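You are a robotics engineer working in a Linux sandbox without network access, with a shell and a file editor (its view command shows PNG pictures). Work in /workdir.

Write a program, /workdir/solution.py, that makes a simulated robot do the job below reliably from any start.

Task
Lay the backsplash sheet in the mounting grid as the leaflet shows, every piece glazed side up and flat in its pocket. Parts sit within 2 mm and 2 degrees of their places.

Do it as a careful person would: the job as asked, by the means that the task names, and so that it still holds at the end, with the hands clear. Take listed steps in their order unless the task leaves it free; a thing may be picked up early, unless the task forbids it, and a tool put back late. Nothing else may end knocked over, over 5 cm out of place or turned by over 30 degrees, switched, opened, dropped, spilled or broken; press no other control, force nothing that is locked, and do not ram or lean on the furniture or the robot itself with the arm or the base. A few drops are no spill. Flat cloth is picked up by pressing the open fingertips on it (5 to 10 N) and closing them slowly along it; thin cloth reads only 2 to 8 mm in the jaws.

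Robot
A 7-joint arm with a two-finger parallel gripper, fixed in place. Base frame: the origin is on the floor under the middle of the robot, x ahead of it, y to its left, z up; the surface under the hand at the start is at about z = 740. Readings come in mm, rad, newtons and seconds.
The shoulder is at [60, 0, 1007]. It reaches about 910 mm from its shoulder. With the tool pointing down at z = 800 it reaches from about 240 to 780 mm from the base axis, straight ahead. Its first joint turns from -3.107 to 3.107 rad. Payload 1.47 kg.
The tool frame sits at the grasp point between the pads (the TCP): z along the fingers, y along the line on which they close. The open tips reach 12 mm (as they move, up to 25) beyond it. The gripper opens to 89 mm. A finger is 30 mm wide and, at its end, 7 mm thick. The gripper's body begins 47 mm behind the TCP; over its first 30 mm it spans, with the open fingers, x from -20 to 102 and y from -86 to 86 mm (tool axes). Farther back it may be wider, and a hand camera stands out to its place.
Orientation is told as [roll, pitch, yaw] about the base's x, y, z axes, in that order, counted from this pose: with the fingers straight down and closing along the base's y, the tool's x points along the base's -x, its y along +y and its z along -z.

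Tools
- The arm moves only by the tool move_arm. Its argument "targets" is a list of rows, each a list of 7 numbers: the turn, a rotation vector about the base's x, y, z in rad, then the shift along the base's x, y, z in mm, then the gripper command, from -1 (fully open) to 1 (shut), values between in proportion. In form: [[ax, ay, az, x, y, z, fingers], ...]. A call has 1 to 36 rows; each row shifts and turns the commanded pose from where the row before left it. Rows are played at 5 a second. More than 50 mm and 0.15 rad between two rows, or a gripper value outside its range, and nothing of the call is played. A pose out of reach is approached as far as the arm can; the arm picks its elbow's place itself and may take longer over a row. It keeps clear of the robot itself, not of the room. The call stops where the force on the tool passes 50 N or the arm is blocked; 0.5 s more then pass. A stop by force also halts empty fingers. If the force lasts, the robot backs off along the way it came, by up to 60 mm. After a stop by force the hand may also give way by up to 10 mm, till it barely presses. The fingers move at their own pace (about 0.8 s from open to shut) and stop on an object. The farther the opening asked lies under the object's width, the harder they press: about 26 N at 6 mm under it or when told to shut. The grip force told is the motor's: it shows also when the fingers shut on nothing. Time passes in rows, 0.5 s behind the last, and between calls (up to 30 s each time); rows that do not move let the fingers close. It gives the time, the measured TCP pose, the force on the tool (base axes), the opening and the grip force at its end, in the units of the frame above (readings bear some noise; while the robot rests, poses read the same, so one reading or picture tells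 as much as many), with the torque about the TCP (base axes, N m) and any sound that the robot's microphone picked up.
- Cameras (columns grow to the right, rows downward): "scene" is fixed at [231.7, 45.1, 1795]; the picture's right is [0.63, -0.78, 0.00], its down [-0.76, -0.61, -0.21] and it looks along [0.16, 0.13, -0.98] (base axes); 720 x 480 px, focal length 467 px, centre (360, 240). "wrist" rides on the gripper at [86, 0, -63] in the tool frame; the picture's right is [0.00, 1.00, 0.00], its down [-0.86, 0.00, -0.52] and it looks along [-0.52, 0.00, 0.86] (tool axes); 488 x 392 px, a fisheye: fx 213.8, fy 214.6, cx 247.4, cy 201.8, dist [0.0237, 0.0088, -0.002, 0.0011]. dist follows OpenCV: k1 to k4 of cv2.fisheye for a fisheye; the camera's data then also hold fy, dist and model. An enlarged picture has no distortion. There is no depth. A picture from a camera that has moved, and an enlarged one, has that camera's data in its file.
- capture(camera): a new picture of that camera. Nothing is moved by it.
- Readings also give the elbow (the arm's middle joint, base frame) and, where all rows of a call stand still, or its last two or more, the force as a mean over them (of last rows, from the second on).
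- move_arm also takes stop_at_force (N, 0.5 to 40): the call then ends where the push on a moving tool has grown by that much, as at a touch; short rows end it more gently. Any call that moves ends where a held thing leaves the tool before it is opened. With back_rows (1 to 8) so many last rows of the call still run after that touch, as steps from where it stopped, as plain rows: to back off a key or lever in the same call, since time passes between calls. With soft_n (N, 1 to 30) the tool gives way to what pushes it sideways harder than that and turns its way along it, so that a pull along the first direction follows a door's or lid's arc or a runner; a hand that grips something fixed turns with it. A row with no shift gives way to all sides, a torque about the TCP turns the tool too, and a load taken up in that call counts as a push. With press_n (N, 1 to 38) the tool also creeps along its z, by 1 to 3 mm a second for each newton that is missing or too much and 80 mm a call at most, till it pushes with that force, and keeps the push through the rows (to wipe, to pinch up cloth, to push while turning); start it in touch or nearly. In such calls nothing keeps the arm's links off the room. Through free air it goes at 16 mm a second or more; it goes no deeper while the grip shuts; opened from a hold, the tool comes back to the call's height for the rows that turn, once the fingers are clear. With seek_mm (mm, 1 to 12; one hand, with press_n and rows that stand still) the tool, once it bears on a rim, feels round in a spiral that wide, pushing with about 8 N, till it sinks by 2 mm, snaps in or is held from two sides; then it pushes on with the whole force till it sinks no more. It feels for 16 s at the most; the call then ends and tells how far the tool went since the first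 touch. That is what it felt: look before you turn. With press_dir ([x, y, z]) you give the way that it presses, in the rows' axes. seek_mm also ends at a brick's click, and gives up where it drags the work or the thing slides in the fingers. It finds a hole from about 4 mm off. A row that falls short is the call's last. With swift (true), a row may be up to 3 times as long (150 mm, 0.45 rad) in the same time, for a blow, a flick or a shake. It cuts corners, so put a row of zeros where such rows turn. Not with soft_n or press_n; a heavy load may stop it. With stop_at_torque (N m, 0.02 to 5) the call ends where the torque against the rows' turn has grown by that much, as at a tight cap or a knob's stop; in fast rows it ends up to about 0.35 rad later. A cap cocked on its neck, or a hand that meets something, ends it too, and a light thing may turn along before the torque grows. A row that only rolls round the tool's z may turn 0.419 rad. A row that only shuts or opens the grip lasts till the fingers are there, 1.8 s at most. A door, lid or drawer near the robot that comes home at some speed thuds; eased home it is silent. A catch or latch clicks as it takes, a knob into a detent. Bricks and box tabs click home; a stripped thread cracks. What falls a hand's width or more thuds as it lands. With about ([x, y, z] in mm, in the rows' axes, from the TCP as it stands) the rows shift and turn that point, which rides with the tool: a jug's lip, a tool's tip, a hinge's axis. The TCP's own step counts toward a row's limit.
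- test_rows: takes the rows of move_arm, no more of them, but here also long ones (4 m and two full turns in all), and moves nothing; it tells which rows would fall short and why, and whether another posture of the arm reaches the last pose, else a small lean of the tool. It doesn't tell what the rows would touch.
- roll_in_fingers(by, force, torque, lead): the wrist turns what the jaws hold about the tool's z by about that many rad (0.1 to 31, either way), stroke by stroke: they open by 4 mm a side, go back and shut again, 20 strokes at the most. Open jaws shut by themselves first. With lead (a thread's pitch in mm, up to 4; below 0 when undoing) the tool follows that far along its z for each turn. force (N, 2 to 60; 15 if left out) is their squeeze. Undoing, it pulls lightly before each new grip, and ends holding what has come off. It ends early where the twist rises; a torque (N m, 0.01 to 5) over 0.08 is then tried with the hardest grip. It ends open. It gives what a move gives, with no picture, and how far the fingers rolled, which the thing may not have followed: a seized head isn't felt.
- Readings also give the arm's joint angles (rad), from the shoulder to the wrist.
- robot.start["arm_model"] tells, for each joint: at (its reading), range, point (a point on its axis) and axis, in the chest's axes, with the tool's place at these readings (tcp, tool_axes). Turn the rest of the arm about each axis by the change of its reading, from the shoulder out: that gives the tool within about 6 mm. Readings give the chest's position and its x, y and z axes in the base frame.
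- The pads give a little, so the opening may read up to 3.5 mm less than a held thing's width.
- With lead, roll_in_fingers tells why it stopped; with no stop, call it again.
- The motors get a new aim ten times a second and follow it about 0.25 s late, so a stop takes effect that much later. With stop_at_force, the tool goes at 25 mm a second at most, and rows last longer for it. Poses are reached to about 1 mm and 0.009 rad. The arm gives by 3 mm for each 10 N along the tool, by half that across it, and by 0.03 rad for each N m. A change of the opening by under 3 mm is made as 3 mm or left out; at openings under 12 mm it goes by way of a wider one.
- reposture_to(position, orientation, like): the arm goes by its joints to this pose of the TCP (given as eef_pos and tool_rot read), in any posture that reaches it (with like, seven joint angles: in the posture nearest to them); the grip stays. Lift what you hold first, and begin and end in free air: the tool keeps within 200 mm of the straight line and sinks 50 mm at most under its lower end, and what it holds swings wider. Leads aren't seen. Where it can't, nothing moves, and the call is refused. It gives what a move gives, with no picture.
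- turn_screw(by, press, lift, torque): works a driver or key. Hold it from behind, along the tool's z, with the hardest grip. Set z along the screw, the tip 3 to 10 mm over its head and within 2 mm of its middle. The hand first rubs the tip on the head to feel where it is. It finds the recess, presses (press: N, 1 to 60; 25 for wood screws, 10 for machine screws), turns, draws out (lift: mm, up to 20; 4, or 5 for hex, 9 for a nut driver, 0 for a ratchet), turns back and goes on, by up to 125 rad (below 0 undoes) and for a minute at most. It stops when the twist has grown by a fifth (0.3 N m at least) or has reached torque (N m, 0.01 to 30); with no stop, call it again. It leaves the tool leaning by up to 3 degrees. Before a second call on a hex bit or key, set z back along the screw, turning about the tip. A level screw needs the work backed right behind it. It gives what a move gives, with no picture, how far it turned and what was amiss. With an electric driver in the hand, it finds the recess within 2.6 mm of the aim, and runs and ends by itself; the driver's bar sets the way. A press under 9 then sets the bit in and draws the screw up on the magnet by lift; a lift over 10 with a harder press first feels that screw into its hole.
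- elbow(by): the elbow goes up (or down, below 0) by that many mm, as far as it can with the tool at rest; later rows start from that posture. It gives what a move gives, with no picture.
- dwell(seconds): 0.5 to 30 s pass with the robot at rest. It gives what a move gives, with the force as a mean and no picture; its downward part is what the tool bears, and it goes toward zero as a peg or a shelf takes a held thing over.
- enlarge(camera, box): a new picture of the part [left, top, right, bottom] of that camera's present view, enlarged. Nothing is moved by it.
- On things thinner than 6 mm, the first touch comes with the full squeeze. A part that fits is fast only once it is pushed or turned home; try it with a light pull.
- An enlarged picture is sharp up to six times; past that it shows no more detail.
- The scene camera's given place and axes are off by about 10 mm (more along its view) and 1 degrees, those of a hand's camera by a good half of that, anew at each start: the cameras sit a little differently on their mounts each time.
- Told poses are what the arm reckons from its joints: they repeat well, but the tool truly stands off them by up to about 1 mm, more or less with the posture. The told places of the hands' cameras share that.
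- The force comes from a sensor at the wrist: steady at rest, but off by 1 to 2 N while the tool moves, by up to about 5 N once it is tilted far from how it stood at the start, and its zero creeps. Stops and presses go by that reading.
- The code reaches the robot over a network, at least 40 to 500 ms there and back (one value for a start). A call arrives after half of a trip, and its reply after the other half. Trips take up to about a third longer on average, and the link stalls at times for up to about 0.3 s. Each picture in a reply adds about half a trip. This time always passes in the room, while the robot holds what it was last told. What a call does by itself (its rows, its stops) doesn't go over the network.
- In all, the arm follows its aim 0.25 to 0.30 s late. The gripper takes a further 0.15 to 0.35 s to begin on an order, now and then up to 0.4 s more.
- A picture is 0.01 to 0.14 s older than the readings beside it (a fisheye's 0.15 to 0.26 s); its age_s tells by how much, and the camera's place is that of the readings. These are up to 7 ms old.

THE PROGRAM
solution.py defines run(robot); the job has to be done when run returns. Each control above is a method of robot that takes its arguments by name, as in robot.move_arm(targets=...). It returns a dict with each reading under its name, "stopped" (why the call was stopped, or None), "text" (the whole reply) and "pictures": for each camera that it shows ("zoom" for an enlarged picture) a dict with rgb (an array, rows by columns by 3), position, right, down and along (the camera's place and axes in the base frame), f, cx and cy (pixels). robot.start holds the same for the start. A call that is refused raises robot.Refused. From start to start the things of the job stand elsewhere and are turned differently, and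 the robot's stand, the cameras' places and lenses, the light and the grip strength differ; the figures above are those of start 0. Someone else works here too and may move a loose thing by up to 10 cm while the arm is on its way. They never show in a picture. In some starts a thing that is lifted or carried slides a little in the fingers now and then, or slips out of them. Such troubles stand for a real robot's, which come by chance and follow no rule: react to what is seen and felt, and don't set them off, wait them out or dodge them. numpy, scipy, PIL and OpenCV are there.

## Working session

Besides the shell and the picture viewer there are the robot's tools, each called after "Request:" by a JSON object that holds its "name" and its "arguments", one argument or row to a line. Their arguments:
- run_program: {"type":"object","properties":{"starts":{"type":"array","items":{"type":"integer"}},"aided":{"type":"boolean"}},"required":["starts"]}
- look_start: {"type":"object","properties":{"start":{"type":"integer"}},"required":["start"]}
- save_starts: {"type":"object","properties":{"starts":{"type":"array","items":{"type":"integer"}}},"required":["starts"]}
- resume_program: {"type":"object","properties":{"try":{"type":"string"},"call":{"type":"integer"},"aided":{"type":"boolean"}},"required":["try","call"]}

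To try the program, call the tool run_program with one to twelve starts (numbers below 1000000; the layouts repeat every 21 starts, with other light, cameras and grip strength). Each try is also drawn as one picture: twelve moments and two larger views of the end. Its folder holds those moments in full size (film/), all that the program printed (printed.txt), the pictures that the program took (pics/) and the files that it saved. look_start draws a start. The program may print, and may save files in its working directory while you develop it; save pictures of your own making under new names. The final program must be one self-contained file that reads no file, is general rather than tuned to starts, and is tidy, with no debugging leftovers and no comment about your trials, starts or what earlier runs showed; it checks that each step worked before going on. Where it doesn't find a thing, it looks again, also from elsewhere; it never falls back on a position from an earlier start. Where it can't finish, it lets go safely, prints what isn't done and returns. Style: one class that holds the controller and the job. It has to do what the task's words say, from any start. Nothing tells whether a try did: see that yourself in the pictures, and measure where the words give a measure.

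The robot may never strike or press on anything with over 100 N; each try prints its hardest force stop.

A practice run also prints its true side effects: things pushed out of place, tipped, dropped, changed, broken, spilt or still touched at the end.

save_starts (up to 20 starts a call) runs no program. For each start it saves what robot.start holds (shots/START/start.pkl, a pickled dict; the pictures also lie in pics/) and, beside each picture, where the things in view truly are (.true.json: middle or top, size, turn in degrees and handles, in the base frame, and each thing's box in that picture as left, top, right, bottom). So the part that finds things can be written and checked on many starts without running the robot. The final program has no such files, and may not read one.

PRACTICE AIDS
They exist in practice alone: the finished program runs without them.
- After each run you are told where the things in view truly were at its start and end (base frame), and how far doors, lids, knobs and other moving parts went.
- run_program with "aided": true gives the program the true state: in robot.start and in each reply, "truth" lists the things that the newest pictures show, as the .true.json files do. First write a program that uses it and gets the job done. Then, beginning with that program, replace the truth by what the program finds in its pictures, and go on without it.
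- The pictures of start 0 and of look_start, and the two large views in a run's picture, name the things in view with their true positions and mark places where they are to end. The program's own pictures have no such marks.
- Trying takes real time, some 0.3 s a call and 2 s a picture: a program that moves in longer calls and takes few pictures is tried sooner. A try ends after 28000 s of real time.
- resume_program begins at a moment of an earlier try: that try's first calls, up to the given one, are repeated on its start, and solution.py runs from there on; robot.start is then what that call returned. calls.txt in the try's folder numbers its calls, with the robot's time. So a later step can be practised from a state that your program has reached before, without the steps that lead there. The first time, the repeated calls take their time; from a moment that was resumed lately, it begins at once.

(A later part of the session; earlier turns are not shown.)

```bash
cd /workdir; cat src/e_plan.py; cat src/z_dev.py; cat build.sh; cat dev/exp.py
```

```text
    # ------------------------------------------------------------------ what lies where

    def piece_boxes(self, but=None):
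        return ([(self.grid @ p.place, SIZES[p.kind]) for p in self.pockets if p.filled]
                + [(p.frame, SIZES[p.kind]) for p in self.loose if p is not but])

    def boxes(self, but=None):
        """Everything that lies on the table, as (pose, size)."""
        return self.boards + self.grid_boxes() + self.piece_boxes(but)

    def over_grid(self, frame, margin):
        return self.ground(frame[None, :3, 3], self.grid_boxes(), margin)[0] > self.table

    def ground(self, points, boxes, margin=0.0):
        """The height of what lies under points, or within a margin of there."""
        height = np.full(len(points), self.table)
        for frame, size in boxes:
            normal = frame[:3, 2]
            rise = (size[2] / 2 - (points - frame[:3, 3]) @ normal) / normal[2]
            local = (points + np.outer(rise, Z) - frame[:3, 3]) @ frame[:3, :2]
            over = np.all(np.abs(local) < np.divide(size[:2], 2) + margin, 1)
            top = np.minimum(points[:, 2] + rise, put(frame, corners(size))[:, 2].max())
            height[over] = np.maximum(height, top)[over]
        return height

    def headroom(self, points, boxes, margin):
        return (points[:, 2] - self.ground(points, boxes, margin)).min()

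    @staticmethod
    def footprint(kind, spacing):
        """Points over a piece's underside, in its own frame."""
        length, width, height = SIZES[kind]
        return lattice(*[np.linspace(-side / 2, side / 2, int(side / spacing) + 2)
                         for side in (length, width)], [-height / 2])

    def resting(self, kind, frame, boxes, load=(0, 0)):
        """How a piece must lie at a place: with its loaded spot as low as the ground allows."""
        local = self.footprint(kind, 4)
        flat = level(*frame[:3, 3], yaw_of(frame))
        under = self.ground(put(flat, local), boxes, -1.0)
        middle, *slope = linprog([1, *load], -np.c_[np.ones(len(local)), local[:, :2]], -under,
                                 bounds=[(None, None), (-0.5, 0.5), (-0.5, 0.5)]).x
        flat[2, 3] = middle + SIZES[kind][2] / 2
        return flat @ pose(axes=turn([np.arctan(slope[1]), -np.arctan(slope[0]), 0]))

    # ------------------------------------------------------------------ planning

    @staticmethod
    def spins(kind):
        """The turns that leave a piece looking the same."""
        length, width, _ = SIZES[kind]
        return [level(0, 0, 0, angle)
                for angle in np.arange(0, 6.28, np.pi / 2 if length == width else np.pi)]

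    def grips(self, kind, pitches):
        """Ways to hold a piece across its width, as (cost, tool pose in its frame)."""
        length, width, height = SIZES[kind]
        options = []
        deepest = min(height - 2, 11)
        for shift, depth, pitch in lattice(np.array([0, 0.1, -0.1, 0.2, -0.2]) * min(length, 150),
                                           (deepest, deepest - 2, 4), pitches):
            tips = pose((shift, 0, height / 2 - depth + 12 * abs(pitch)), TOOL_DOWN @ turn(Y * pitch))
            cost = 20 * abs(pitch) + abs(shift) / 8 + (deepest - depth) / 2
            options += [(cost, spin @ tips @ pose(-Z * self.tip(width))) for spin in self.spins(kind)]
        return sorted(options, key=lambda option: option[0])

    def can_take(self, kind, hand, boxes):
        """Whether the open jaws can come down to a pose."""
        opening = SIZES[kind][1] + JAW_PLAY
        if tilt_of(hand) > 0.6 or not self.within_reach(hand):
            return False
        way = [hand @ pose(-Z * back) for back in (0, 8, 25)]
        fingers = np.vstack([put(at, self.finger_points(opening)) for at in way])
        return (self.within_reach(way[-1], 1.0) and self.headroom(fingers, boxes, 2.0) > 0.8
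                and all(self.clears_leaflet(at, opening) for at in way))

    def placing(self, kind, in_hand, place):
        """The best way to bring a held piece to a place, as (cost, piece's pose), or None.

        Far out the hand has to lean, and the piece goes in with one long edge first.
        """
        opening, load = SIZES[kind][1] + JAW_PLAY, put(in_hand, self.footprint(kind, 25))
        grip = inverse(in_hand)
        along = X if abs(grip[0, 0]) > abs(grip[1, 0]) else Y
        for roll in np.arange(0, 0.26, 0.025):
            options = []
            for spin in self.spins(kind):
                for side in {roll, -roll}:
                    frame = place @ spin @ pose(axes=turn(along * side))
                    hand = frame @ grip
                    if self.within_reach(hand, 2.0) and self.clears_leaflet(hand, opening, load):
                        options.append((40 * roll + 0.3 * abs(self.twist(hand)), frame))
            if options:
                return min(options, key=lambda option: option[0])
        return None

    def plan_grip(self, piece, frame, pitches, pocket=None):
        """The best tool pose, in the piece's frame, to take it from a pose (and lay it); or None."""
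        boxes, best, least = self.boxes(piece), None, np.inf
        for cost, grip in self.grips(piece.kind, pitches):
            if cost < least and self.can_take(piece.kind, frame @ grip, boxes):
                cost += 0.3 * abs(self.twist(frame @ grip))
                if pocket:
                    way = self.placing(piece.kind, inverse(grip), self.grid @ pocket.place)
                    cost += way[0] if way else np.inf
                if cost < least:
                    best, least = grip, cost
        return best

    def on_table(self, point):
        """Whether a point is surely over the table: among the things on it, or just beside them."""
        things = np.vstack([put(frame, corners(size)) for frame, size in self.boxes()])
        things = np.vstack([things, *(things + 30 * self.grid[:3, :3] @ way for way in (X, Y, -X))])
        hull = cv2.convexHull(np.float32(things[:, :2]))
        return cv2.pointPolygonTest(hull, (float(point[0]), float(point[1])), True) > 15

    def awkwardness(self, kind, frame, boxes):
        """The cost of the best square grip on a piece that lies so; infinite if there is none."""
        return next((cost for cost, grip in self.grips(kind, [0])
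                     if self.within_reach(frame @ grip, 12.0)
                     and self.can_take(kind, frame @ grip, boxes)), np.inf)

    def lies_well(self, kind, frame, boxes):
        """A piece's pose lying flat and free at this place, or None if it can't lie so there."""
        room = (-20, 0, 20) if kind == "fallen" else (0,)
        points = put(frame, np.vstack([self.footprint(kind, 10) + Y * y for y in room]))
        support = self.ground(points, boxes, 4.0).max()
        carried = np.mean(self.ground(points, boxes) > support - 0.5)
        if support > self.table + BOARD_SIZE[2] + 1 or carried < 0.85:
            return None
        frame = level(*frame[:2, 3], support + SIZES[kind][2] / 2, yaw_of(frame))
        return frame if self.awkwardness(kind, frame, boxes) == 0 else None

    @staticmethod
    def press_spot(piece, way):
        """Where to press on a piece to slide it: its leading part or, if it leans, its raised part."""
        length, width, height = SIZES[piece.kind]
        inset = np.maximum(np.array([length, width]) / 2 - 9, 0)
        spot = unit(way - 8 * piece.frame[:3, 2] * (1, 1, 0)) @ piece.frame[:3, :2]
        spot *= min(inset / np.maximum(np.abs(spot), 1e-3)) if width > 20 else 0
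        return np.r_[spot * (0.4 if tilt_of(piece.frame) < 0.05 else 1), height / 2]

    def sliding(self, piece, way, boxes):
        """The poses that a piece passes, 4 mm apart, as it is slid one way until it is blocked."""
        local, load = self.footprint(piece.kind, 4), self.press_spot(piece, way)[:2]
        frame = piece.frame
        while True:
            frame = self.resting(piece.kind, frame, boxes, load)
            highest = self.ground(put(frame, local), boxes, -1.0).max()
            frame = moved(frame, way * 4)
            points = put(frame, local)
            under = self.ground(points, boxes, -1.0)
            climb = np.where(under > highest + 2, 0.5, 1 + 8 * np.tan(tilt_of(frame)))
            if np.any(under - points[:, 2] > climb):
                return
            yield frame

    def plan_slide(self, piece):
        """The best way to slide a piece to where it can be taken, as (spot, goal); or None."""
        kind, boxes, best, least = piece.kind, self.boxes(piece), None, 400
        angles = [yaw_of(self.grid) + angle for angle in np.radians(np.arange(0, 360, 12))]
        angles += [yaw_of(frame) + side * np.pi / 2 for frame, _ in self.boards for side in (1, -1)]
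        for way in map(heading, angles + [angles[0] + np.pi / 2, angles[0] - np.pi / 2]):
            spot, earlier = self.press_spot(piece, way), np.inf
            cost = sum(120 for place, tried in self.slides
                       if np.linalg.norm(place - piece.frame[:3, 3]) < 10 and tried @ way > 0.8)
            for frame in islice(self.sliding(piece, way, boxes), 1, 50, 2):
                cost += 8
                if cost >= least:
                    break
                frame = self.resting(kind, frame, boxes)
                now = self.awkwardness(kind, frame, boxes)
                total = (cost + 15 * max(now, earlier) + 150 * tilt_of(frame)
                         + 60 * self.over_grid(frame, 0))
                shift, earlier = (frame[:3, 3] - piece.frame[:3, 3]) * (1, 1, 0), now
                if (total < least and self.on_table(frame[:3, 3])
                        and self.plan_press(piece.frame, spot, shift) is not None):
                    best, least = (spot, frame), total
        return best

    def plan_press(self, frame, spot, shift):
        """A pose for the shut fingers to press on a spot of a piece and carry it along; or None."""
        point = put(frame, spot)
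        ahead, normal = bearing(point), frame[:3, 2]
        ends = lattice((-14, 14), (-6, 6), [self.tip(0)])
        facings = [ahead + angle for angle in (0, np.pi / 2, -np.pi / 2, 0.8, -0.8)]
        if not shift.any():
            facings.insert(0, self.unposed(self.aim)[3])
        for lean in np.arange(0, 0.7, 0.05):
            for facing in facings:
                hand = self.posed(np.zeros(3), facing, lean * heading(ahead - np.pi / 2))
                tips = put(hand, ends)
                share = np.exp(-(tips @ normal - (tips @ normal).min()))
                hand = moved(hand, point - share @ tips / share.sum())
                way = [moved(hand, by) for by in (Z * 20, -Z * 4, shift, shift - Z * 12)]
                if all(self.within_reach(at, 6.0) and self.clears_leaflet(at, 0) for at in way):
                    return hand
        return None



import pickle as _pk, traceback as _tb
np.set_printoptions(precision=2, suppress=True, linewidth=200)
_LOG = []
def _f(v):
    if isinstance(v, np.ndarray) and v.shape == (6,): return str(v * [1, 1, 1, 57.3, 57.3, 57.3])
    if isinstance(v, np.ndarray) and v.shape == (4, 4): return '%s yaw%.1f tilt%.1f' % (v[:3, 3], np.degrees(yaw_of(v)), np.degrees(tilt_of(v)))
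    if isinstance(v, (tuple, list)): return ' '.join(_f(x) for x in v)
    if isinstance(v, (float, np.floating)): return '%.2f' % v
    return str(v)
_OUT = []
def _say(*a): _OUT.append(' '.join(_f(x) for x in a))
def print(*a):
    import builtins
    builtins.print(*a); _say('!!', *a)
class Dev(SheetLayer):
    debug = None
    def view_of(self, picture):
        v = super().view_of(picture); v.n = len(_LOG)
        _LOG.append(dict(pic=picture, r={k: x for k, x in self.reading.items() if k not in ('pictures', 'text', 'arm_model')}, fits=[]))
        return v
    def fit_piece(self, views, kind, frame, reaches, leeway, blockers=()):
        r = super().fit_piece(views, kind, frame, reaches, leeway, blockers)
        _LOG[views[-1].n]['fits'].append(dict(kind=kind, views=[v.n for v in views], frame=frame, reaches=reaches, leeway=leeway, blockers=blockers, out=r, mount=self.mount, cast=self.cast))
        return r
    def fit_grid(self, views, frame, reaches, *a, **k):
        m = self.mount
        r = super().fit_grid(views, frame, reaches, *a, **k)
        _LOG[views[-1].n]['fits'].append(dict(kind='grid', views=[v.n for v in views], frame=frame, reaches=reaches, a=a, k=k, out=r, mount=self.mount, mount0=m, cast=self.cast))
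        if 'mount_leeway' in k: _say('   cal', r, offset(np.eye(4), self.mount))
        return r
    def follow(self, *a, **k):
        ok = super().follow(*a, **k)
        if not ok and 'changed by as much' not in str(self.reading['stopped']): _say('   stop:', (self.reading['stopped'] or 'REACH')[:70], self.hand[:3, 3], np.array(self.reading['force']))
        return ok
    def settle(self, goal, *a):
        self.trail = []; r = super().settle(goal, *a); _say('   settle', r, [m[:3] for m in self.trail[:-1]], offset(goal, self.hand)); return r
def _wrap(name, show):
    base = getattr(SheetLayer, name)
    def f(self, *a, **k):
        self.debug = None
        try: r = base(self, *a, **k)
        except RuntimeError as e:
            _say('  ', name, 'RAISED', e, self.debug if name == 'locate' else self.hand[:3, 3], '#%d' % (len(_LOG) - 1)); raise
        _say('  ', name, show(self, a, r), '#%d' % (len(_LOG) - 1))
        return r
    setattr(Dev, name, f)
_wrap('spot_grid', lambda s, a, r: (r, s.debug))
_wrap('learn_bench', lambda s, a, r: s.table)
_wrap('track_grid', lambda s, a, r: s.debug)
_wrap('find_pieces', lambda s, a, r: ('trim*', [(k, [c[0] for c in v[:4]]) for k, v in s.debug.items()]))
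_wrap('locate', lambda s, a, r: (a[0].kind, a[0].frame, '| free', s.debug))
_wrap('check_hold', lambda s, a, r: (s.debug, 'in hand', s.held.in_hand[:3, 3]))
_wrap('insert', lambda s, a, r: s.debug)
_wrap('confirm', lambda s, a, r: (r, s.debug))
_wrap('feel', lambda s, a, r: r)
_wrap('drag', lambda s, a, r: a[-1])
_wrap('inspect', lambda s, a, r: r)
_wrap('pick', lambda s, a, r: (a[1][:3, 3], 'pitch', float(np.degrees(tilt_of(a[1]))), 'open', s.reading['opening'], s.reading['grasp_force'], s.held.in_hand[:3, 3]))
_wrap('set_down', lambda s, a, r: '')
_wrap('roll_over', lambda s, a, r: '')
_wrap('shows_back', lambda s, a, r: (r, s.debug))
_wrap('plan_slide', lambda s, a, r: r)

_wrap('fill', lambda s, a, r: ('=====', a[0].kind, 't', s.reading['time_s'], np.array(s.reading['joint angles'])[[0, 2, 4, 6]]))
def run(robot):
    j = Dev(robot)
    try: j.run()
    except Exception: print(_tb.format_exc())
    _pk.dump(dict(log=_LOG, grid=j.grid, table=j.table, leaflet=j.leaflet, boards=j.boards), open('log.pkl', 'wb'))
    open('dev.txt', 'w').write('\n'.join(_OUT) + '\n')
#!/bin/bash
# build.sh [dev]  -> solution.py
cd /workdir/src
cat a_head.py b_arm.py c_see.py d_find.py e_plan.py f_job.py > ../solution.py
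[ "$1" = dev ] && cat z_dev.py >> ../solution.py
python3 -m py_compile ../solution.py && wc -l ../solution.py
"""exp.py RUN 'filled indices expr' SNIPPET : solution.py = dev build + saved state of RUN + snippet (uses j)"""
import sys,pickle,os,subprocess,numpy as np
d=pickle.load(open(f'/workdir/runs/{sys.argv[1]}/log.pkl','rb'))
f=[f for e in d['log'] for f in e['fits']][-1]
subprocess.run(['/workdir/build.sh','dev'])
st=dict(mount=f['mount'].tolist(),cast=f['cast'].tolist(),grid=d['grid'].tolist(),table=float(d['table']),
        leaflet=[(a.tolist(),list(map(float,b))) for a,b in d['leaflet']],boards=[(a.tolist(),list(map(float,b))) for a,b in d['boards']])
body=''.join('        '+l for l in open(sys.argv[3]))
open('/workdir/solution.py','a').write(f'''
def run(robot):
    S={st!r}
    if "wrist" not in robot.start.get("pictures", {{}}) or "dist" not in robot.start["pictures"]["wrist"]:
        robot.start["pictures"] = robot.capture(camera="wrist")["pictures"]
    j = Dev(robot)
    j.mount, j.cast, j.grid, j.table = np.array(S['mount']), np.array(S['cast']), np.array(S['grid']), S['table']
    j.leaflet = [(np.array(a), np.array(b)) for a, b in S['leaflet']]; j.boards = [(np.array(a), tuple(b)) for a, b in S['boards']]
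    for i in {sys.argv[2]}: j.pockets[i].filled = True
    try:
{body}
    except Exception: print(_tb.format_exc())
    _pk.dump(dict(log=_LOG, grid=j.grid, table=j.table, leaflet=j.leaflet, boards=j.boards), open('log.pkl', 'wb'))
    open('dev.txt', 'w').write('\\n'.join(_OUT) + '\\n')
''')
```

```bash
cd /workdir; cat src/f_job.py
```

```text
    # ------------------------------------------------------------------ getting to know the bench

    def grid_outline(self, margin=20):
        return put(self.grid, corners((GRID_SIZE[0] + 2 * margin, GRID_SIZE[1] + 2 * margin, 0)))

    def overlook(self, point, facing, height):
        """Move the camera high over a point, tipped up so that it looks nearly straight down."""
        hand = self.posed(np.zeros(3), facing, 0.2 * heading(facing - np.pi / 2))
        eye = np.r_[point[:2], self.table + height]
        hand = moved(hand, eye - put(hand, self.camera[:3, 3]))
        return self.lifted(hand, 0)

    def search_grid(self):
        """Look round from high up until the grid is seen from right above it."""
        ahead = bearing(self.hand[:3, 3])
        for swing in (0, 0.6, -0.6, 1.2, -1.2):
            point = SHOULDER + 540 * heading(ahead + swing)
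            for _ in range(3):
                self.reposture(self.overlook(point, bearing(point), 440))
                view = self.capture()
                self.measure_cast(view)
                self.grid = self.spot_grid(view)
                if self.grid is None:
                    break
                if np.linalg.norm(self.grid[:2, 3] - point[:2]) < 120:
                    return
                point = self.grid[:3, 3]
        raise RuntimeError("the mounting grid isn't to be seen")

    def calibrate(self, views):
        """Fit the grid, and how the camera sits on the hand, to pictures from different poses."""
        self.grid, agreement = self.fit_grid(views, self.grid, (24, 12, 5, 3, 2),
                                             mount_leeway=[5, 5, 8, 0.012, 0.012, 0.012])
        if agreement < 0.8:
            raise RuntimeError("the pictures of the grid don't agree")

    def learn_bench(self):
        """Find the grid, calibrate the camera on it, survey the bench and feel its height."""
        self.mount, views = np.eye(4), []
        self.search_grid()
        facing = yaw_of(self.grid) + np.pi / 2
        for x, angle in ((0, 0), (70, 1.5), (-70, -1.5)):
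            self.go(self.overlook(put(self.grid, (x, -10, 0)), facing + angle, 360), rest=2)
            views.append(self.close_up(self.grid_outline(30)))
            self.calibrate(views)
        self.survey()

        self.jaws = 0.0
        for angle in (1.5, -1.5):
            spot = put(self.grid, (0, -40, self.tip(0) + 35))
            self.travel(self.posed(spot, facing + angle), rest=2)
            views.append(self.capture())
            if not self.track_grid(views[-1]):
                raise RuntimeError("the grid has been moved")
        self.go(moved(self.aim, -Z * 27), stop_at_force=4)
        if not self.touch(16):
            raise RuntimeError("the grid's floor wasn't felt")
        error = Z * (self.hand[2, 3] - self.tip(0) - self.grid[2, 3])
        self.go(moved(self.aim, Z * 70), rest=2)
        views.append(self.capture())
        if not self.track_grid(views[-1]):
            raise RuntimeError("the grid has been moved")
        self.table += error[2]
        self.grid = moved(self.grid, error)
        self.boards = [(moved(frame, error), size) for frame, size in self.boards]
        self.calibrate(views)

    def prepare(self):
        for _ in range(4):
            try:
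                return self.learn_bench()
            except (RuntimeError, self.robot.Refused) as trouble:
                print(f"Looking again: {trouble}")
                self.follow(self.lifted(self.aim, self.table + 280))
        raise RuntimeError("the grid couldn't be made out")

    def track_grid(self, *views, reaches=(5, 2.5, 1.5)):
        """Refine the grid's pose in pictures; returns whether the grid is still there."""
        frame, agreement = self.fit_grid(views, self.grid, reaches, (3, 3, 1e-3, 1e-5, 1e-5, 0.02),
                                         blockers=self.piece_boxes())
        self.debug = (offset(self.grid, frame), agreement)
        if agreement > 0.55:
            self.grid = frame
        return agreement > 0.55

    def refind_grid(self):
        """Look for the grid where it may have been moved to, from higher and higher up."""
        last = self.grid
        for height in (190, 260, 370):
            self.travel(self.viewpoint(put(last, corners((100, 100, 0))), height), rest=2)
            view = self.capture()
            self.grid = self.spot_grid(view)
            if self.grid is not None and self.track_grid(view, reaches=(12, 5, 2.5, 1.5)):
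                return
            self.grid = last
        raise RuntimeError("the grid isn't where it was")

    def survey(self, shift=np.zeros(3)):
        """Look over the bench from three places and note the leaflet, boards and loose pieces."""
        facing, views = yaw_of(self.grid) + np.pi / 2, []
        xs = (300, 0, -300) if put(inverse(self.grid), self.hand[:3, 3])[0] > 0 else (-300, 0, 300)
        for x in xs:
            point = put(self.grid, shift + (x, 10, 0))
            self.travel(self.overlook(point, facing, 375), rest=2)
            span = level(*self.eye_now()[:2], self.table, facing)
            views.append(self.close_up(put(span, lattice((-290, 270), (-190, 190), [0]))))
        if not self.track_grid(views[1], reaches=(8, 4, 2.5)):
            self.refind_grid()
        self.leaflet = self.find_leaflet(views) or self.leaflet
        self.boards = self.find_boards(views)
        self.loose, pieces = [], self.find_pieces(views)
        for piece in pieces:
            piece.frame = self.resting(piece.kind, piece.frame, self.boxes())
        self.loose = pieces

    def eye_now(self):
        return put(self.hand, self.camera[:3, 3])

    # ------------------------------------------------------------------ one piece

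    def outline(self, kind, frame, margin):
        return put(frame, corners(np.add(SIZES[kind], (2 * margin, 2 * margin, 0))))

    def look_at(self, kind, frame, facing=None, aside=0.0):
        """A close picture of a piece from above."""
        height = 140 + 0.15 * SIZES[kind][0]
        self.travel(self.viewpoint(self.outline(kind, frame, 6), height, facing, aside), rest=2)
        return self.close_up(self.outline(kind, frame, 16))

    def locate(self, piece, views, reaches):
        """Fit a loose piece: flat on what is under it if that suits the pictures, else freely."""
        length, width, height = SIZES[piece.kind]
        frame, agreement = self.fit_piece(views, piece.kind, piece.frame, reaches,
                                          (10, 10, 6, 0.25 if width > 20 else 0.06, 0.25, 0.3))
        self.debug = [frame, agreement]
        under = self.ground(put(frame, self.footprint(piece.kind, 10)), self.boxes(piece), -2.0)
        levels = set(np.round(under, 1))
        if np.any(np.isclose(under, self.grid[2, 3] + RIB_HEIGHT)):
            levels.add(self.grid[2, 3])
        free, needed = frame, agreement - 0.15
        for z in levels:
            if tilt_of(free) < 0.17 and abs(z + height / 2 - free[2, 3]) < 3 + length / 50:
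                flat = level(*free[:2, 3], z + height / 2, yaw_of(free))
                flat, support = self.fit_piece(views, piece.kind, flat, (4, 2, 1.2),
                                               (3, 3, 0.15, 1e-4, 1e-4, 0.05))
                self.debug += [z, support]
                if support > needed:
                    frame, agreement, needed = flat, support, support
        if agreement < 0.62:
            raise RuntimeError(f"the {piece.kind} piece isn't where it was seen")
        piece.frame = frame

    def examine(self, piece, pocket):
        """Look closely at a loose piece, also from both sides if one look may mislead."""
        grip = self.plan_grip(piece, piece.frame, [0], pocket)
        facing = None if grip is None else self.unposed(piece.frame @ grip)[3]
        self.jaws = SIZES[piece.kind][1] + JAW_PLAY
        views = [self.look_at(piece.kind, piece.frame, facing)]
        self.locate(piece, views, (12, 6, 3, 1.5))
        if tilt_of(piece.frame) > 0.01 or self.over_grid(piece.frame, 30) or piece.kind in BARS:
            facing = self.unposed(self.hand)[3]
            views += [self.look_at(piece.kind, piece.frame, facing, aside) for aside in (45, -45)]
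            if piece.kind == "liner":
                self.check_side(piece, views)
            self.locate(piece, views, (8, 4, 2.5, 1.5))
        return views

    def check_side(self, piece, views):
        """Note it if the liner lies on its side."""
        lying = self.resting(piece.kind, piece.frame, self.boxes(piece))
        for spin in self.spins(piece.kind):
            frame, agreement = self.fit_piece(views, "fallen", lying @ spin, (8, 4, 2.5, 1.5),
                                              (10, 10, 6, 0.06, 0.25, 0.3))
            if agreement > 0.6 and self.shows_back(views, frame):
                piece.kind, piece.frame = "fallen", frame

    def feel(self, kind, frame, spot, shift=np.zeros(3), give=0.0):
        """Touch a spot of a piece, which may give way by so much, with the shut fingers.

        Returns how much higher the spot was than thought, or None if nothing was felt.
        """
        hand = self.plan_press(frame, spot, shift)
        if hand is None:
            raise RuntimeError(f"the {kind} piece is out of reach")
        self.jaws = 0.0
        if np.linalg.norm(self.aim[:2, 3] - hand[:2, 3]) > 30:
            self.travel(moved(hand, Z * 20))
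        else:
            self.go(moved(hand, Z * 20))
        if self.follow(moved(hand, Z * 7), stop_at_force=4, rest=0) and not self.touch(13 + give):
            return None
        tips = lattice((-14, 14), (-6, 6), [self.tip(0)])
        return put(self.hand, tips)[:, 2].mean() - put(hand, tips)[:, 2].mean()

    def drag(self, force, *shifts, stride=4.0):
        """Press on what the fingers touch, carry it through some shifts and rise."""
        pressing = dict(press_n=force, press_dir=[0, 0, -1], stop_at_force=force + 10)
        self.follow(self.aim, rest=2, **pressing)
        self.follow(*[moved(self.aim, shift) for shift in shifts], stride=stride, **pressing)
        self.go(moved(self.aim, Z * 20), stride=10.0)

    def slide(self, piece):
        """Slide a piece to where it can be taken; returns False if there is no such place."""
        plan = self.plan_slide(piece)
        if plan is None:
            return False
        spot, goal = plan
        shift = (goal[:3, 3] - piece.frame[:3, 3]) * (1, 1, 0)
        self.slides.append((piece.frame[:3, 3], unit(shift)))
        give = max(self.headroom(put(piece.frame, [spot * (1, 1, -1)]), self.boxes(piece), 0), 0)
        if self.feel(piece.kind, piece.frame, spot, shift, give) is None:
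            raise RuntimeError(f"the {piece.kind} piece wasn't felt")
        self.drag(5, shift)
        piece.frame = goal
        return True

    def roll_over(self, piece):
        """Roll the fallen liner onto its back, with the fingertips' rim on its middle line."""
        _, width, height = SIZES[piece.kind]
        spot = put(piece.frame, (0, FINGER_END, height / 2 + self.tip(0) + 3))
        hands = [self.posed(spot, yaw_of(piece.frame @ spin)) for spin in self.spins(piece.kind)]
        hand = min(hands, key=lambda hand: abs(self.twist(hand)))
        self.jaws = 0.0
        self.travel(moved(hand, Z * 10))
        if not (self.settle(hand, (3, 0.6, 1, 0.02, 0.02, 0.03)) and self.touch(6)):
            raise RuntimeError("the liner wasn't felt")
        self.drag(5, piece.frame[:3, 1] * (width + 3), stride=2.0)
        piece.frame = moved(piece.frame, piece.frame[:3, 1] * (width - 3))

    def approach(self, piece, grip):
        """Bring the open jaws over a piece."""
        self.jaws = SIZES[piece.kind][1] + JAW_PLAY
        above = piece.frame @ grip @ pose(-Z * 25)
        if np.linalg.norm(offset(self.aim, above) * (1, 1, 1, 100, 100, 100)) > 10:
            self.travel(above, rest=2)

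    def pick(self, piece, grip):
        """Take a piece and lift it off."""
        kind, width = piece.kind, SIZES[piece.kind][1]
        self.approach(piece, grip)
        if not self.settle(piece.frame @ grip, (1.5, 1.0, 0.45, 0.012, 0.012, 0.02)):
            raise RuntimeError(f"something is in the way of taking the {kind} piece")
        self.set_jaws(max(width - 8, 0))
        if abs(self.reading["opening"] - width + 1) > 3:
            raise RuntimeError(f"the jaws missed the {kind} piece")
        self.loose = [other for other in self.loose if other is not piece]
        self.held = piece
        piece.in_hand = self.squared(inverse(self.hand) @ piece.frame)
        self.check_hold(HOLDS[:1])
        self.go(moved(self.aim, Z * 6), stride=6.0)

    def squared(self, in_hand):
        """A piece's pose in the hand once the pads have centred it and laid its sides flat."""
        across = in_hand[:3, :2] @ np.round(in_hand[1, :2])
        result = pose(axes=turn(np.cross(across, Y)) @ in_hand[:3, :3])
        return moved(result, (in_hand[0, 3], np.median(self.centres), in_hand[2, 3]))

    def check_hold(self, holds=HOLDS):
        """Measure how the held piece sits in the fingers, where it may have slid."""
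        piece = self.held
        if self.reading["opening"] < SIZES[piece.kind][1] - 4:
            raise RuntimeError(f"the {piece.kind} piece has slipped out")
        before = self.hand @ piece.in_hand
        view = self.close_up(self.outline(piece.kind, before, 14))
        if piece.kind not in BARS:
            view.blockers = []
        order = [0, 1, 2, 3, 4, 5] if abs(piece.in_hand[1, 1]) > 0.7 else [1, 0, 2, 4, 3, 5]
        best = 0.4
        self.debug = []
        for handicap, reaches, leeway in holds:
            frame, agreement = self.fit_piece([view], piece.kind, before, reaches,
                                              np.take(leeway, order))
            score = agreement - handicap - 0.08 * abs(offset(before, frame)[order[0]])
            self.debug += [offset(before, frame)[order][[0, 2, 4]] * (1, 1, 57.3), score]
            if score > best:
                best, piece.in_hand = score, inverse(self.hand) @ frame
        self.centres.append(piece.in_hand[1, 3])

    def let_go(self):
        """Open just enough and rise off the piece, which is loose again until it is checked."""
        piece, self.held = self.held, None
        self.set_jaws(SIZES[piece.kind][1] + JAW_PLAY)
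        self.go(moved(self.aim, Z * 20), stride=10.0, rest=0)
        return piece

    def hover(self, place):
        """The tool pose that holds the piece just over a place, or None if there is none."""
        way = self.placing(self.held.kind, self.held.in_hand, place)
        if way is None:
            return None
        hand = way[1] @ inverse(self.held.in_hand)
        return self.lifted(hand, self.ground(put(hand, self.load()), self.boxes(), 12).max() + 6)

    def rim_viewpoint(self, hand):
        """A tool pose near another, from which the camera sees the grid's rim on its own side."""
        way = heading(self.unposed(hand)[3])
        rim = (self.grid_outline(0) @ way).max()
        missing = max(rim - 25 - put(hand, self.camera[:3, 3]) @ way, 0)
        for rise in (0, 30, 60):
            spot = moved(hand, way * max(missing - 0.4 * rise, 0))
            height = self.ground(put(spot, self.load()), self.boxes(), 30).max() + CLEARANCE
            spot = self.lifted(spot, height + rise)
            if self.within_reach(spot, 1.0) and self.clears_leaflet(spot, self.jaws, self.load()):
                return spot
        return self.lifted(hand, self.table + 110)

    def line_up(self, pocket):
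        """Bring the held piece over its pocket by sight; returns the tool's pose for laying it."""
        for _ in range(4):
            above = self.hover(self.grid @ pocket.place)
            if above is None:
                return None
            self.travel(self.rim_viewpoint(above), rest=2)
            views = [self.capture()]
            if self.track_grid(*views):
                self.travel(above, rest=2)
                self.check_hold()
                views.append(self.capture())
            if len(views) == 1 or not self.track_grid(*views):
                self.refind_grid()
                continue
            way = self.placing(self.held.kind, self.held.in_hand, self.grid @ pocket.place)
            if way is None:
                return None
            goal = way[1] @ inverse(self.held.in_hand)
            if np.linalg.norm(offset(self.hand, goal)[:2]) < 15:
                return goal
        raise RuntimeError("the pocket couldn't be lined up")

    def insert(self, pocket):
        """Lower the held piece into its pocket as far as the fingers can go with it."""
        length, width, _ = SIZES[self.held.kind]
        fingers = np.vstack([self.finger_points(width + play) for play in (0, JAW_PLAY)])
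        tolerances = (0.4, 0.4, 0.7, 0.02, 0.01, 0.6 / length)
        for _ in range(3):
            goal = self.line_up(pocket)
            if goal is None:
                return False
            bottom = put(goal, self.load())[:, 2].min() - self.grid[2, 3]
            lowest = max(-bottom - 0.5, 0.5 - self.headroom(put(goal, fingers), self.boxes(), 0.5))
            ready = max(RIB_HEIGHT + 1.5 - bottom, lowest)
            if not self.settle(moved(goal, Z * ready), tolerances):
                self.settle(moved(goal, Z * (ready + 4)), tolerances)
            met = self.touch(self.hand[2, 3] - goal[2, 3] - lowest, 4.0)
            miss = self.hand[:3, 3] - goal[:3, 3]
            self.debug = (offset(goal, self.hand), met, lowest, 'try', _)
            if bottom + miss[2] < RIB_HEIGHT - 1.5 or not met and np.hypot(*miss[:2]) < 1.1:
                break
        return True

    def set_down(self):
        """Put the held piece on the nearest free spot of a board."""
        piece, boxes = self.held, self.boxes()
        now = self.hand @ piece.in_hand
        steps = np.arange(-100, 101, 20)
        spots = [spot for frame, _ in self.boards for spot in put(frame, lattice(steps, steps, [0]))]
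        for spot in sorted(spots, key=lambda spot: np.linalg.norm(spot - now[:3, 3])):
            for angle in np.radians([0, 30, -30, 60, -60, 90]):
                place = self.lies_well(piece.kind, level(*spot, yaw_of(now) + angle), boxes)
                above = None if place is None else self.hover(place)
                if above is not None:
                    self.travel(above)
                    self.touch(40, 3.0)
                    piece.frame = place
                    self.loose.append(self.let_go())
                    return
        raise RuntimeError(f"no free spot for the {piece.kind} piece")

    def shows(self, view, kind, frame):
        """Whether a piece's face has the colour of its glaze in a picture."""
        points = self.face_points(kind, frame)
        rgb = self.sample(view, points)[self.visible(view, points)]
        self.debug = len(rgb) and self.glaze_measure(view, kind, frame)(rgb).mean()
        return len(rgb) > 0 and self.glaze_measure(view, kind, frame)(rgb).mean() > 0.35

    def confirm(self, pocket):
        """Feel and see that a piece lies flat in its pocket; work it in with a fingertip if not."""
        kind, place = pocket.kind, self.grid @ pocket.place
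        middle = Z * SIZES[kind][2] / 2
        for nudges in range(3):
            proud = self.feel(kind, place, middle)
            self.go(moved(self.aim, Z * 15), stride=15.0, rest=0)
            if proud is None or proud < -2.5:
                break
            facing = self.unposed(self.hand)[3]
            if proud < SEATED:
                return any(self.shows(self.look_at(kind, place, facing, aside), kind, place)
                           for aside in (0, 60, -60))
            frame, agreement = self.fit_piece(
                [self.look_at(kind, place, facing)], kind, moved(place, Z * proud), (5, 2.5, 1.5),
                (4, 4, 3, 0.1, 0.05, 0.05), self.piece_boxes())
            if agreement < 0.55 or nudges == 2:
                break
            self.work_in(kind, frame, place)
        return False

    def work_in(self, kind, frame, place):
        """Drag a piece that lies on the ribs over its pocket, and round there till it drops in."""
        home = (place[:3, 3] - frame[:3, 3]) * (1, 1, 0)
        ahead = np.arctan2(home[1], home[0])
        if self.feel(kind, frame, Z * SIZES[kind][2] / 2) is not None:
            self.drag(9, *[home + 4 * heading(ahead + step * np.pi / 2) for step in range(5)], home)

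    # ------------------------------------------------------------------ the job

    def attempt(self, pocket):
        """One go at filling a pocket, or at making a piece for it easier to take."""
        kind = pocket.kind
        pieces = [piece for piece in self.loose if piece.kind == kind]
        if not pieces:
            raise RuntimeError(f"no loose {kind} piece is in sight")
        piece = max(pieces, key=lambda piece: piece.frame[2, 3] / 20 + piece.score
                    - np.linalg.norm(piece.frame[:3, 3] - SHOULDER) / 300)
        views = self.examine(piece, pocket)
        if piece.kind == "fallen":
            return self.set_upright(piece)
        usable = PITCHES if kind in BARS else PITCHES[:3]
        grip = self.plan_grip(piece, piece.frame, usable, pocket)
        home = self.pocket_at(kind, piece.frame, 10)
        if home and home.kind == kind and not home.filled:
            if grip is None or abs(offset(self.grid @ home.place, piece.frame)[2]) < SEATED:
                self.loose = [other for other in self.loose if other is not piece]
                return self.sign_off(home)
        if grip is not None:
            self.approach(piece, grip)
            views.append(self.close_up(self.outline(kind, piece.frame, 10)))
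            self.locate(piece, views, (4, 2.5, 1.5))
            if not self.can_take(kind, piece.frame @ grip, self.boxes(piece)):
                grip = self.plan_grip(piece, piece.frame, usable, pocket)
        if grip is None:
            if not (self.slide(piece) or self.carry_aside(piece)):
                raise RuntimeError(f"the {kind} piece can't be taken as it lies")
            return None
        self.pick(piece, grip)
        if not self.insert(pocket):
            return self.set_down()
        self.let_go()
        return self.sign_off(pocket)

    def sign_off(self, pocket):
        pocket.filled = self.confirm(pocket)
        if not pocket.filled:
            raise RuntimeError(f"the {pocket.kind} piece didn't go into its pocket")

    def carry_aside(self, piece):
        """Take a piece in any way and put it on a free spot; returns False if there is no grip."""
        grip = self.plan_grip(piece, piece.frame, PITCHES)
        if grip is not None:
            self.pick(piece, grip)
            self.set_down()
        return grip is not None

    def set_upright(self, piece):
        """One step toward turning the fallen liner glazed side up; it is looked at anew after it."""
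        if self.lies_well(piece.kind, piece.frame, self.boxes(piece)) is not None:
            self.roll_over(piece)
        elif not (self.carry_aside(piece) or self.slide(piece)):
            raise RuntimeError("the liner can't be taken as it lies")
        piece.kind = "liner"

    def free_hand(self):
        """After a mishap: put down what is still held, and rise."""
        if self.held and self.reading["opening"] > SIZES[self.held.kind][1] - 4:
            try:
                self.set_down()
            except RuntimeError:
                self.touch(60, 3.0)
                self.let_go()
        self.held = None
        self.jaws = min(max(self.jaws, self.reading["opening"] + JAW_PLAY), FULL_OPENING)
        self.follow(self.aim, self.lifted(self.aim, self.table + 70))

    def fill(self, pocket):
        for number in range(10):
            try:
                if abs(self.reading["joint angles"][2]) > 0.6:
                    self.go(self.lifted(self.aim, self.table + 120))
                    self.reposture(self.aim)
                self.attempt(pocket)
            except (RuntimeError, self.robot.Refused) as trouble:
                print(f"Looking again: {trouble}")
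                self.free_hand()
                self.survey(45 * heading(2.4 * number))
            if pocket.filled:
                return
        raise RuntimeError(f"a {pocket.kind} piece couldn't be laid")

    def inspect(self):
        """Look over the whole sheet; returns whether every piece is still in its pocket."""
        facing, doubtful = yaw_of(self.grid) + np.pi / 2, self.pockets
        for x in (0, 110, -110):
            self.travel(self.overlook(put(self.grid, (x, -10, 0)), facing, 320), rest=2)
            view = self.close_up(self.grid_outline(30))
            if not self.track_grid(view):
                self.refind_grid()
            doubtful = [p for p in doubtful if not self.shows(view, p.kind, self.grid @ p.place)]
            if not doubtful:
                return True
        for pocket in doubtful:
            pocket.filled = False
        return False

    def run(self):
        try:
            self.prepare()
            for _ in range(3):
                for pocket in self.pockets:
                    if not pocket.filled:
                        self.fill(pocket)
                if self.inspect():
                    break
                self.survey()
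        except (RuntimeError, self.robot.Refused) as trouble:
            print(f"Stopped: {trouble}")
        self.free_hand()
        missing = [pocket.kind for pocket in self.pockets if not pocket.filled]
        print(f"Not laid: {', '.join(missing)}" if missing else "The sheet is laid.")


def run(robot):
    SheetLayer(robot).run()
```

```bash
cd /workdir; cat dev/t_slide.py; cat dev/log.sh; ls runs | tail -30
```

```text
import sys,os,time; sys.path.insert(0,'/workdir/dev')
from show import *
def case(run,n,kind,frame,loose_from=None):
    R=Run(run); j=R.j; j.slides=[]
    j.pockets=[SimpleNamespace(kind=k,place=level(x,y,SIZES[k][2]/2,a),filled=False) for st in STEPS for k,x,y,a in st]
    for p in j.pockets[:n]: p.filled=True
    j.aim=j.posed([400,300,900],0.7)
    p=SimpleNamespace(kind=kind,frame=frame(R)); j.loose=[p]
    G=inverse(j.grid)
    print(run,'piece',put(G,p.frame[:3,3]),'yaw %.0f tilt %.0f'%(np.degrees(yaw_of(G@p.frame)),np.degrees(tilt_of(p.frame))),'boards',[put(G,b[0][:3,3])[:2] for b in j.boards])
    for k in range(3):
        t=time.time(); r=j.plan_slide(p)
        if r is None: print('   none %.1fs'%(time.time()-t)); break
        sh=(r[1][:3,3]-p.frame[:3,3])*(1,1,0)
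        print('   spot',r[0],'shift',sh@j.grid[:3,:3],'z %.1f tilt %.0f'%(r[1][2,3],np.degrees(tilt_of(r[1]))),'%.1fs'%(time.time()-t))
        j.slides.append((p.frame[:3,3],unit(sh)))
def last(i): return lambda R:[f for f in R.L[i]['fits'] if f['kind']!='grid'][0]['out'][0]
case('015_start16',3,'teal',last(67))
case('015_start1',6,'cream',lambda R:[f for f in R.L[65]['fits']][-1]['out'][0])
case('016_start1',7,'cream',last(78))
case('016_start1',11,'amber',last(105))
case('016_start19',11,'amber',last(95))
case('016_start2',9,'red',last(81))
case('016_start16',11,'amber',last(97))
#!/bin/bash
# log.sh RUNDIR-prefix : only the unusual lines of a dev log
for d in $(ls -d /workdir/runs/$1* /workdir/runs/$1 2>/dev/null | sort -u | { [ -d /workdir/runs/$1 ] && grep "$1\$" || cat; }); do echo "== $(basename $d)"; python3 - $d/dev.txt <<'PY'
import sys,re
for l in open(sys.argv[1]):
    l=l.rstrip(); w=l.split()
    if not w: continue
    k=w[0]; show=k in("plan_slide","!!",'stop:','drag','set_down','roll_over') or 'RAISED' in l or not l.startswith(' ')
    if k=='locate': show|=' tilt0.0 |' not in l
    if k=='pick': show|='pitch 0.00' not in l
    if k=='insert': show|='try 0' not in l
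    if k=='feel': show|=w[1]=='None' or abs(float(w[1]))>0.6
    if k=='confirm': show|=w[1]!='True' or float(w[2])<0.6
    if show: print(l[:190])
PY
done
010_start17
010_start19
010_start3
010_start4
010_start5
010_start8
010_start9
011_start0
012_start0
013_start0
013_start18
014_start1
014_start3
014_start7
014_start9
015_start1
015_start12
015_start16
015_start19
015_start2
015_start4
016_start1
016_start16
016_start19
016_start2
017_start16
018_start16
019_start0
020_start0
021_start0
```

```bash
cd /workdir; python3 dev/t_slide.py; grep -n "" runs/015_start16/dev.txt | sed -n 55,130p | cut -c1-200
```

```text
015_start16 piece [-126.11  -81.11    2.44] yaw 89 tilt 23 boards [array([281.05, -19.84]), array([-271.25,  -34.87])]
   spot [  5.15 -15.     5.  ] shift [-1.67 15.91 -0.  ] z 759.4 tilt 6 3.3s
   spot [  3.7 -15.    5. ] shift [-32.36  23.51  -0.  ] z 756.9 tilt 0 2.7s
   spot [ -2.23 -15.     5.  ] shift [-39.13  -8.32  -0.  ] z 756.9 tilt 0 2.5s
015_start1 piece [-153.25    4.69   -6.9 ] yaw 90 tilt 0 boards [array([-309.  ,   23.13]), array([270.71, -36.5 ])]
   spot [-16.4    0.18   5.  ] shift [  -1.24 -119.99   -0.  ] z 745.1 tilt 0 6.7s
   spot [-16.4    0.18   5.  ] shift [  -1.24 -119.99   -0.  ] z 745.1 tilt 0 6.2s
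   spot [-16.4    0.18   5.  ] shift [  -1.24 -119.99   -0.  ] z 745.1 tilt 0 6.3s
016_start1 piece [-238.09  149.51    5.29] yaw 103 tilt 13 boards [array([271.39, -36.29]), array([-308.91,   21.64])]
   spot [-41.     7.32   5.  ] shift [  3.34 -31.82  -0.  ] z 757.3 tilt 0 4.6s
   spot [-41.    -5.05   5.  ] shift [ 32.36 -23.51  -0.  ] z 757.3 tilt 0 4.2s
   spot [-28.7  15.    5. ] shift [-10.71 -11.89  -0.  ] z 757.3 tilt 0 5.0s
016_start1 piece [-330.46  161.38    3.  ] yaw 113 tilt 17 boards [array([271.39, -36.29]), array([-308.91,   21.64])]
   spot [-15.     4.93   5.  ] shift [ 24.72 -76.08  -0.  ] z 757.3 tilt 0 9.0s
   spot [-15.     1.28   5.  ] shift [ 95.01 -42.3   -0.  ] z 757.3 tilt 0 7.6s
   spot [-15.     9.74   5.  ] shift [ -72.   -124.71   -0.  ] z 757.3 tilt 0 7.0s
016_start19 piece [-414.39  126.85    4.92] yaw 58 tilt 27 boards [array([265.6 ,  -5.68]), array([-291.28,   -2.1 ])]
   spot [ -2.47 -15.     5.  ] shift [  9.89 -30.43  -0.  ] z 757.0 tilt 0 5.2s
   spot [  0.52 -15.     5.  ] shift [ 29.23 -13.02  -0.  ] z 757.0 tilt 0 4.7s
   spot [ -4.65 -15.     5.  ] shift [-36.   -62.35   0.  ] z 745.0 tilt 0 4.9s
016_start2 piece [165.04 120.2    3.23] yaw 117 tilt 19 boards [array([270.08, -12.63]), array([-263.5 ,  -14.37])]
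   spot [-15.    10.05   5.  ] shift [-12.   -20.78  -0.  ] z 756.7 tilt 0 4.7s
   spot [-15.     5.49   5.  ] shift [  7.42 -22.83  -0.  ] z 756.7 tilt 0 4.3s
   spot [-15.     2.05   5.  ] shift [ 29.23 -13.02  -0.  ] z 756.7 tilt 0 4.0s
016_start16 piece [-378.71   68.14    7.52] yaw 166 tilt 4 boards [array([280.93, -20.48]), array([-270.82,  -33.93])]
   spot [-0.64 15.    5.  ] shift [ 29.67 -91.3    0.  ] z 756.6 tilt 0 9.1s
   spot [-15.    2.1   5. ] shift [102.32 -45.55   0.  ] z 756.6 tilt 0 8.1s
   spot [-0.64 15.    5.  ] shift [ 29.67 -91.3    0.  ] z 756.6 tilt 0 9.3s
55:   settle True [-1.74  0.26  0.51] [ 0.32 -0.09  0.22] [-0.11 -0.27  0.48  0.18 -0.06 -0.16]
56:   insert [ 0.05  0.44 -3.62  0.12  0.12  0.01] False 2.59 try 0 #47
57:   feel -0.06 #47
58:   confirm True 0.98 #48
59:   fill ===== liner t 238.30 [ 0.74  0.07 -0.05 -1.56] #48
60:   locate teal [275.14 514.05 756.88] yaw41.9 tilt0.0 | free [275.22 514.17 756.63] yaw41.9 tilt0.9 1.00 751.90 1.00 #49
61:   locate teal [275.09 514.21 756.85] yaw41.9 tilt0.7 | free [275.09 514.21 756.85] yaw41.9 tilt0.7 1.00 751.90 0.75 #50
62:   settle True  [ 0.63 -0.55 -0.35 -0.22 -0.05 -0.26]
63:   pick [ 0.    0.   23.92] pitch 0.00 open 48.10 27.10 [-0.68  0.   24.46] #50
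64:   insert RAISED the teal piece has slipped out None #50
65:!! Looking again: the teal piece has slipped out
66:   track_grid [-0.48 -0.14 -0.   -0.   -0.    0.03] 1.00 #53
67:   find_pieces trim* teal 0.91 0.86 0.31 0.13 cream 0.94 0.94 0.90 red 0.95 0.90 amber 0.91 0.90 #53
68:   locate teal [554.68 276.27 756.97] yaw48.7 tilt0.0 | free [554.64 276.23 757.34] yaw48.7 tilt1.4 1.00 751.90 1.00 #54
69:   locate teal [554.7  276.26 756.98] yaw48.8 tilt0.0 | free [554.61 276.16 757.4 ] yaw48.8 tilt0.9 1.00 751.90 1.00 #55
70:   settle True  [ 0.31 -0.   -0.3   0.11  0.   -0.01]
71:   pick [ 0.    0.   23.92] pitch 0.00 open 48.10 27.10 [-0.16  0.   24.32] #55
72:   track_grid [ 0.06 -0.03  0.   -0.   -0.    0.01] 0.98 #56
73:   check_hold [-0.62 -0.25  0.2   0.    0.05  0.04] 1.00 [-0.04 -0.3   0.76 -0.01 -0.04  0.15] 1.00 in hand [-0.78  0.25 24.12] #57
74:   track_grid [-0.05 -0.51  0.    0.    0.    0.01] 0.99 #58
75:   settle True  [ 0.07  0.01 -0.04  0.   -0.16 -0.18]
76:   insert [-0.22 -0.55 -0.94  0.29 -0.16 -0.01] False -0.50 try 0 #58
77:   feel -0.30 #58
78:   confirm True 1.00 #59
79:   fill ===== teal t 301.90 [ 1.27 -0.61  0.46  1.37] #59
80:   locate teal [306.4  501.31 756.97] yaw31.8 tilt0.0 | free [306.44 501.36 757.22] yaw31.7 tilt0.7 1.00 751.90 1.00 #60
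81:   locate teal [306.28 501.32 757.07] yaw31.7 tilt0.0 | free [306.42 501.39 757.24] yaw31.7 tilt0.5 1.00 751.90 1.00 #61
82:   settle True  [ 0.29 -0.62  0.08  0.17  0.11  0.08]
83:   pick [ 0.    0.   23.92] pitch 0.00 open 48.10 27.40 [-0.47  0.13 24.13] #61
84:   insert RAISED the teal piece has slipped out None #61
85:!! Looking again: the teal piece has slipped out
86:   track_grid [ 0.05  0.77  0.    0.   -0.    0.  ] 0.92 #64
87:   find_pieces trim* teal 0.85 0.36 0.31 0.31 cream 0.96 0.95 0.94 red 0.93 0.92 amber 0.91 0.90 #64
88:   locate teal [340.43 481.69 754.5 ] yaw43.4 tilt22.3 | free [340.43 481.69 754.5 ] yaw43.4 tilt22.3 1.00 #65
89:   locate teal [340.28 481.79 754.38] yaw43.5 tilt22.6 | free [340.28 481.79 754.38] yaw43.5 tilt22.6 1.00 #67
90:   feel -1.89 #67
91:   drag [-18.47  50.74   0.  ] #67
92:   locate RAISED the teal piece isn't where it was seen [321.07 533.31 756.88] yaw42.0 tilt0.2 0.25 751.90 0.25 #68
93:!! Looking again: the teal piece isn't where it was seen
94:   track_grid [-0.19  0.14 -0.   -0.   -0.   -0.02] 0.90 #71
95:   find_pieces trim* teal 0.89 0.60 0.36 0.30 cream 0.97 0.95 0.92 red 0.93 0.89 amber 0.92 0.91 #71
96:   locate teal [340.41 481.77 754.14] yaw43.5 tilt22.0 | free [340.41 481.77 754.14] yaw43.5 tilt22.0 1.00 #72
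97:   locate teal [340.26 481.97 754.02] yaw43.4 tilt22.7 | free [340.26 481.97 754.02] yaw43.4 tilt22.7 1.00 #74
98:   feel -1.45 #74
99:   drag [-18.47  50.74   0.  ] #74
100:   locate RAISED the teal piece isn't where it was seen [321.37 533.15 756.91] yaw42.0 tilt0.2 0.25 751.90 0.25 #75
101:!! Looking again: the teal piece isn't where it was seen
102:   track_grid [0.2  0.07 0.   0.   0.   0.  ] 0.90 #78
103:   find_pieces trim* teal 0.85 0.54 0.32 0.31 cream 0.96 0.95 0.93 0.11 red 0.96 0.94 amber 0.94 0.86 #78
104:   locate teal [340.62 481.77 754.35] yaw43.5 tilt22.1 | free [340.62 481.77 754.35] yaw43.5 tilt22.1 1.00 #79
105:   locate teal [340.39 481.96 754.05] yaw43.5 tilt22.6 | free [340.39 481.96 754.05] yaw43.5 tilt22.6 1.00 #81
106:   feel -1.59 #81
107:   drag [-30.85  36.77   0.  ] #81
108:   locate RAISED the teal piece isn't where it was seen [307.39 520.98 756.78] yaw42.0 tilt0.2 0.25 751.90 0.25 #82
109:!! Looking again: the teal piece isn't where it was seen
110:   track_grid [-0.34 -0.35  0.   -0.    0.    0.02] 0.90 #85
111:   find_pieces trim* teal 0.84 0.31 0.18 0.17 cream 0.92 0.91 0.85 red 0.98 0.94 amber 0.93 0.86 #85
112:   locate teal [340.57 481.67 754.18] yaw43.5 tilt22.0 | free [340.57 481.67 754.18] yaw43.5 tilt22.0 1.00 #86
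113:   locate teal [340.38 481.63 754.32] yaw43.6 tilt22.2 | free [340.38 481.63 754.32] yaw43.6 tilt22.2 1.00 #88
114:   feel -1.47 #88
115:   drag [-18.47  50.74   0.  ] #88
116:   locate RAISED the teal piece isn't where it was seen [320.93 533.4  756.86] yaw42.0 tilt0.2 0.25 751.90 0.25 #89
117:!! Looking again: the teal piece isn't where it was seen
118:   track_grid [ 0.24  0.32  0.   -0.   -0.   -0.03] 0.90 #92
119:   find_pieces trim* teal 0.87 0.39 0.26 0.26 cream 0.94 0.93 0.93 red 0.95 0.91 0.11 0.11 amber 0.91 0.89 #92
120:   locate teal [340.56 481.92 754.3 ] yaw43.5 tilt22.4 | free [340.56 481.92 754.3 ] yaw43.5 tilt22.4 1.00 #93
121:   locate teal [340.33 481.97 754.24] yaw43.6 tilt22.4 | free [340.33 481.97 754.24] yaw43.6 tilt22.4 1.00 #95
122:   feel -1.61 #95
123:   drag [-18.47  50.74   0.  ] #95
124:   fill RAISED a teal piece couldn't be laid None #95
125:!! Stopped: a teal piece couldn't be laid
126:!! Not laid: teal, teal, cream, cream, cream, red, red, amber, amber
```

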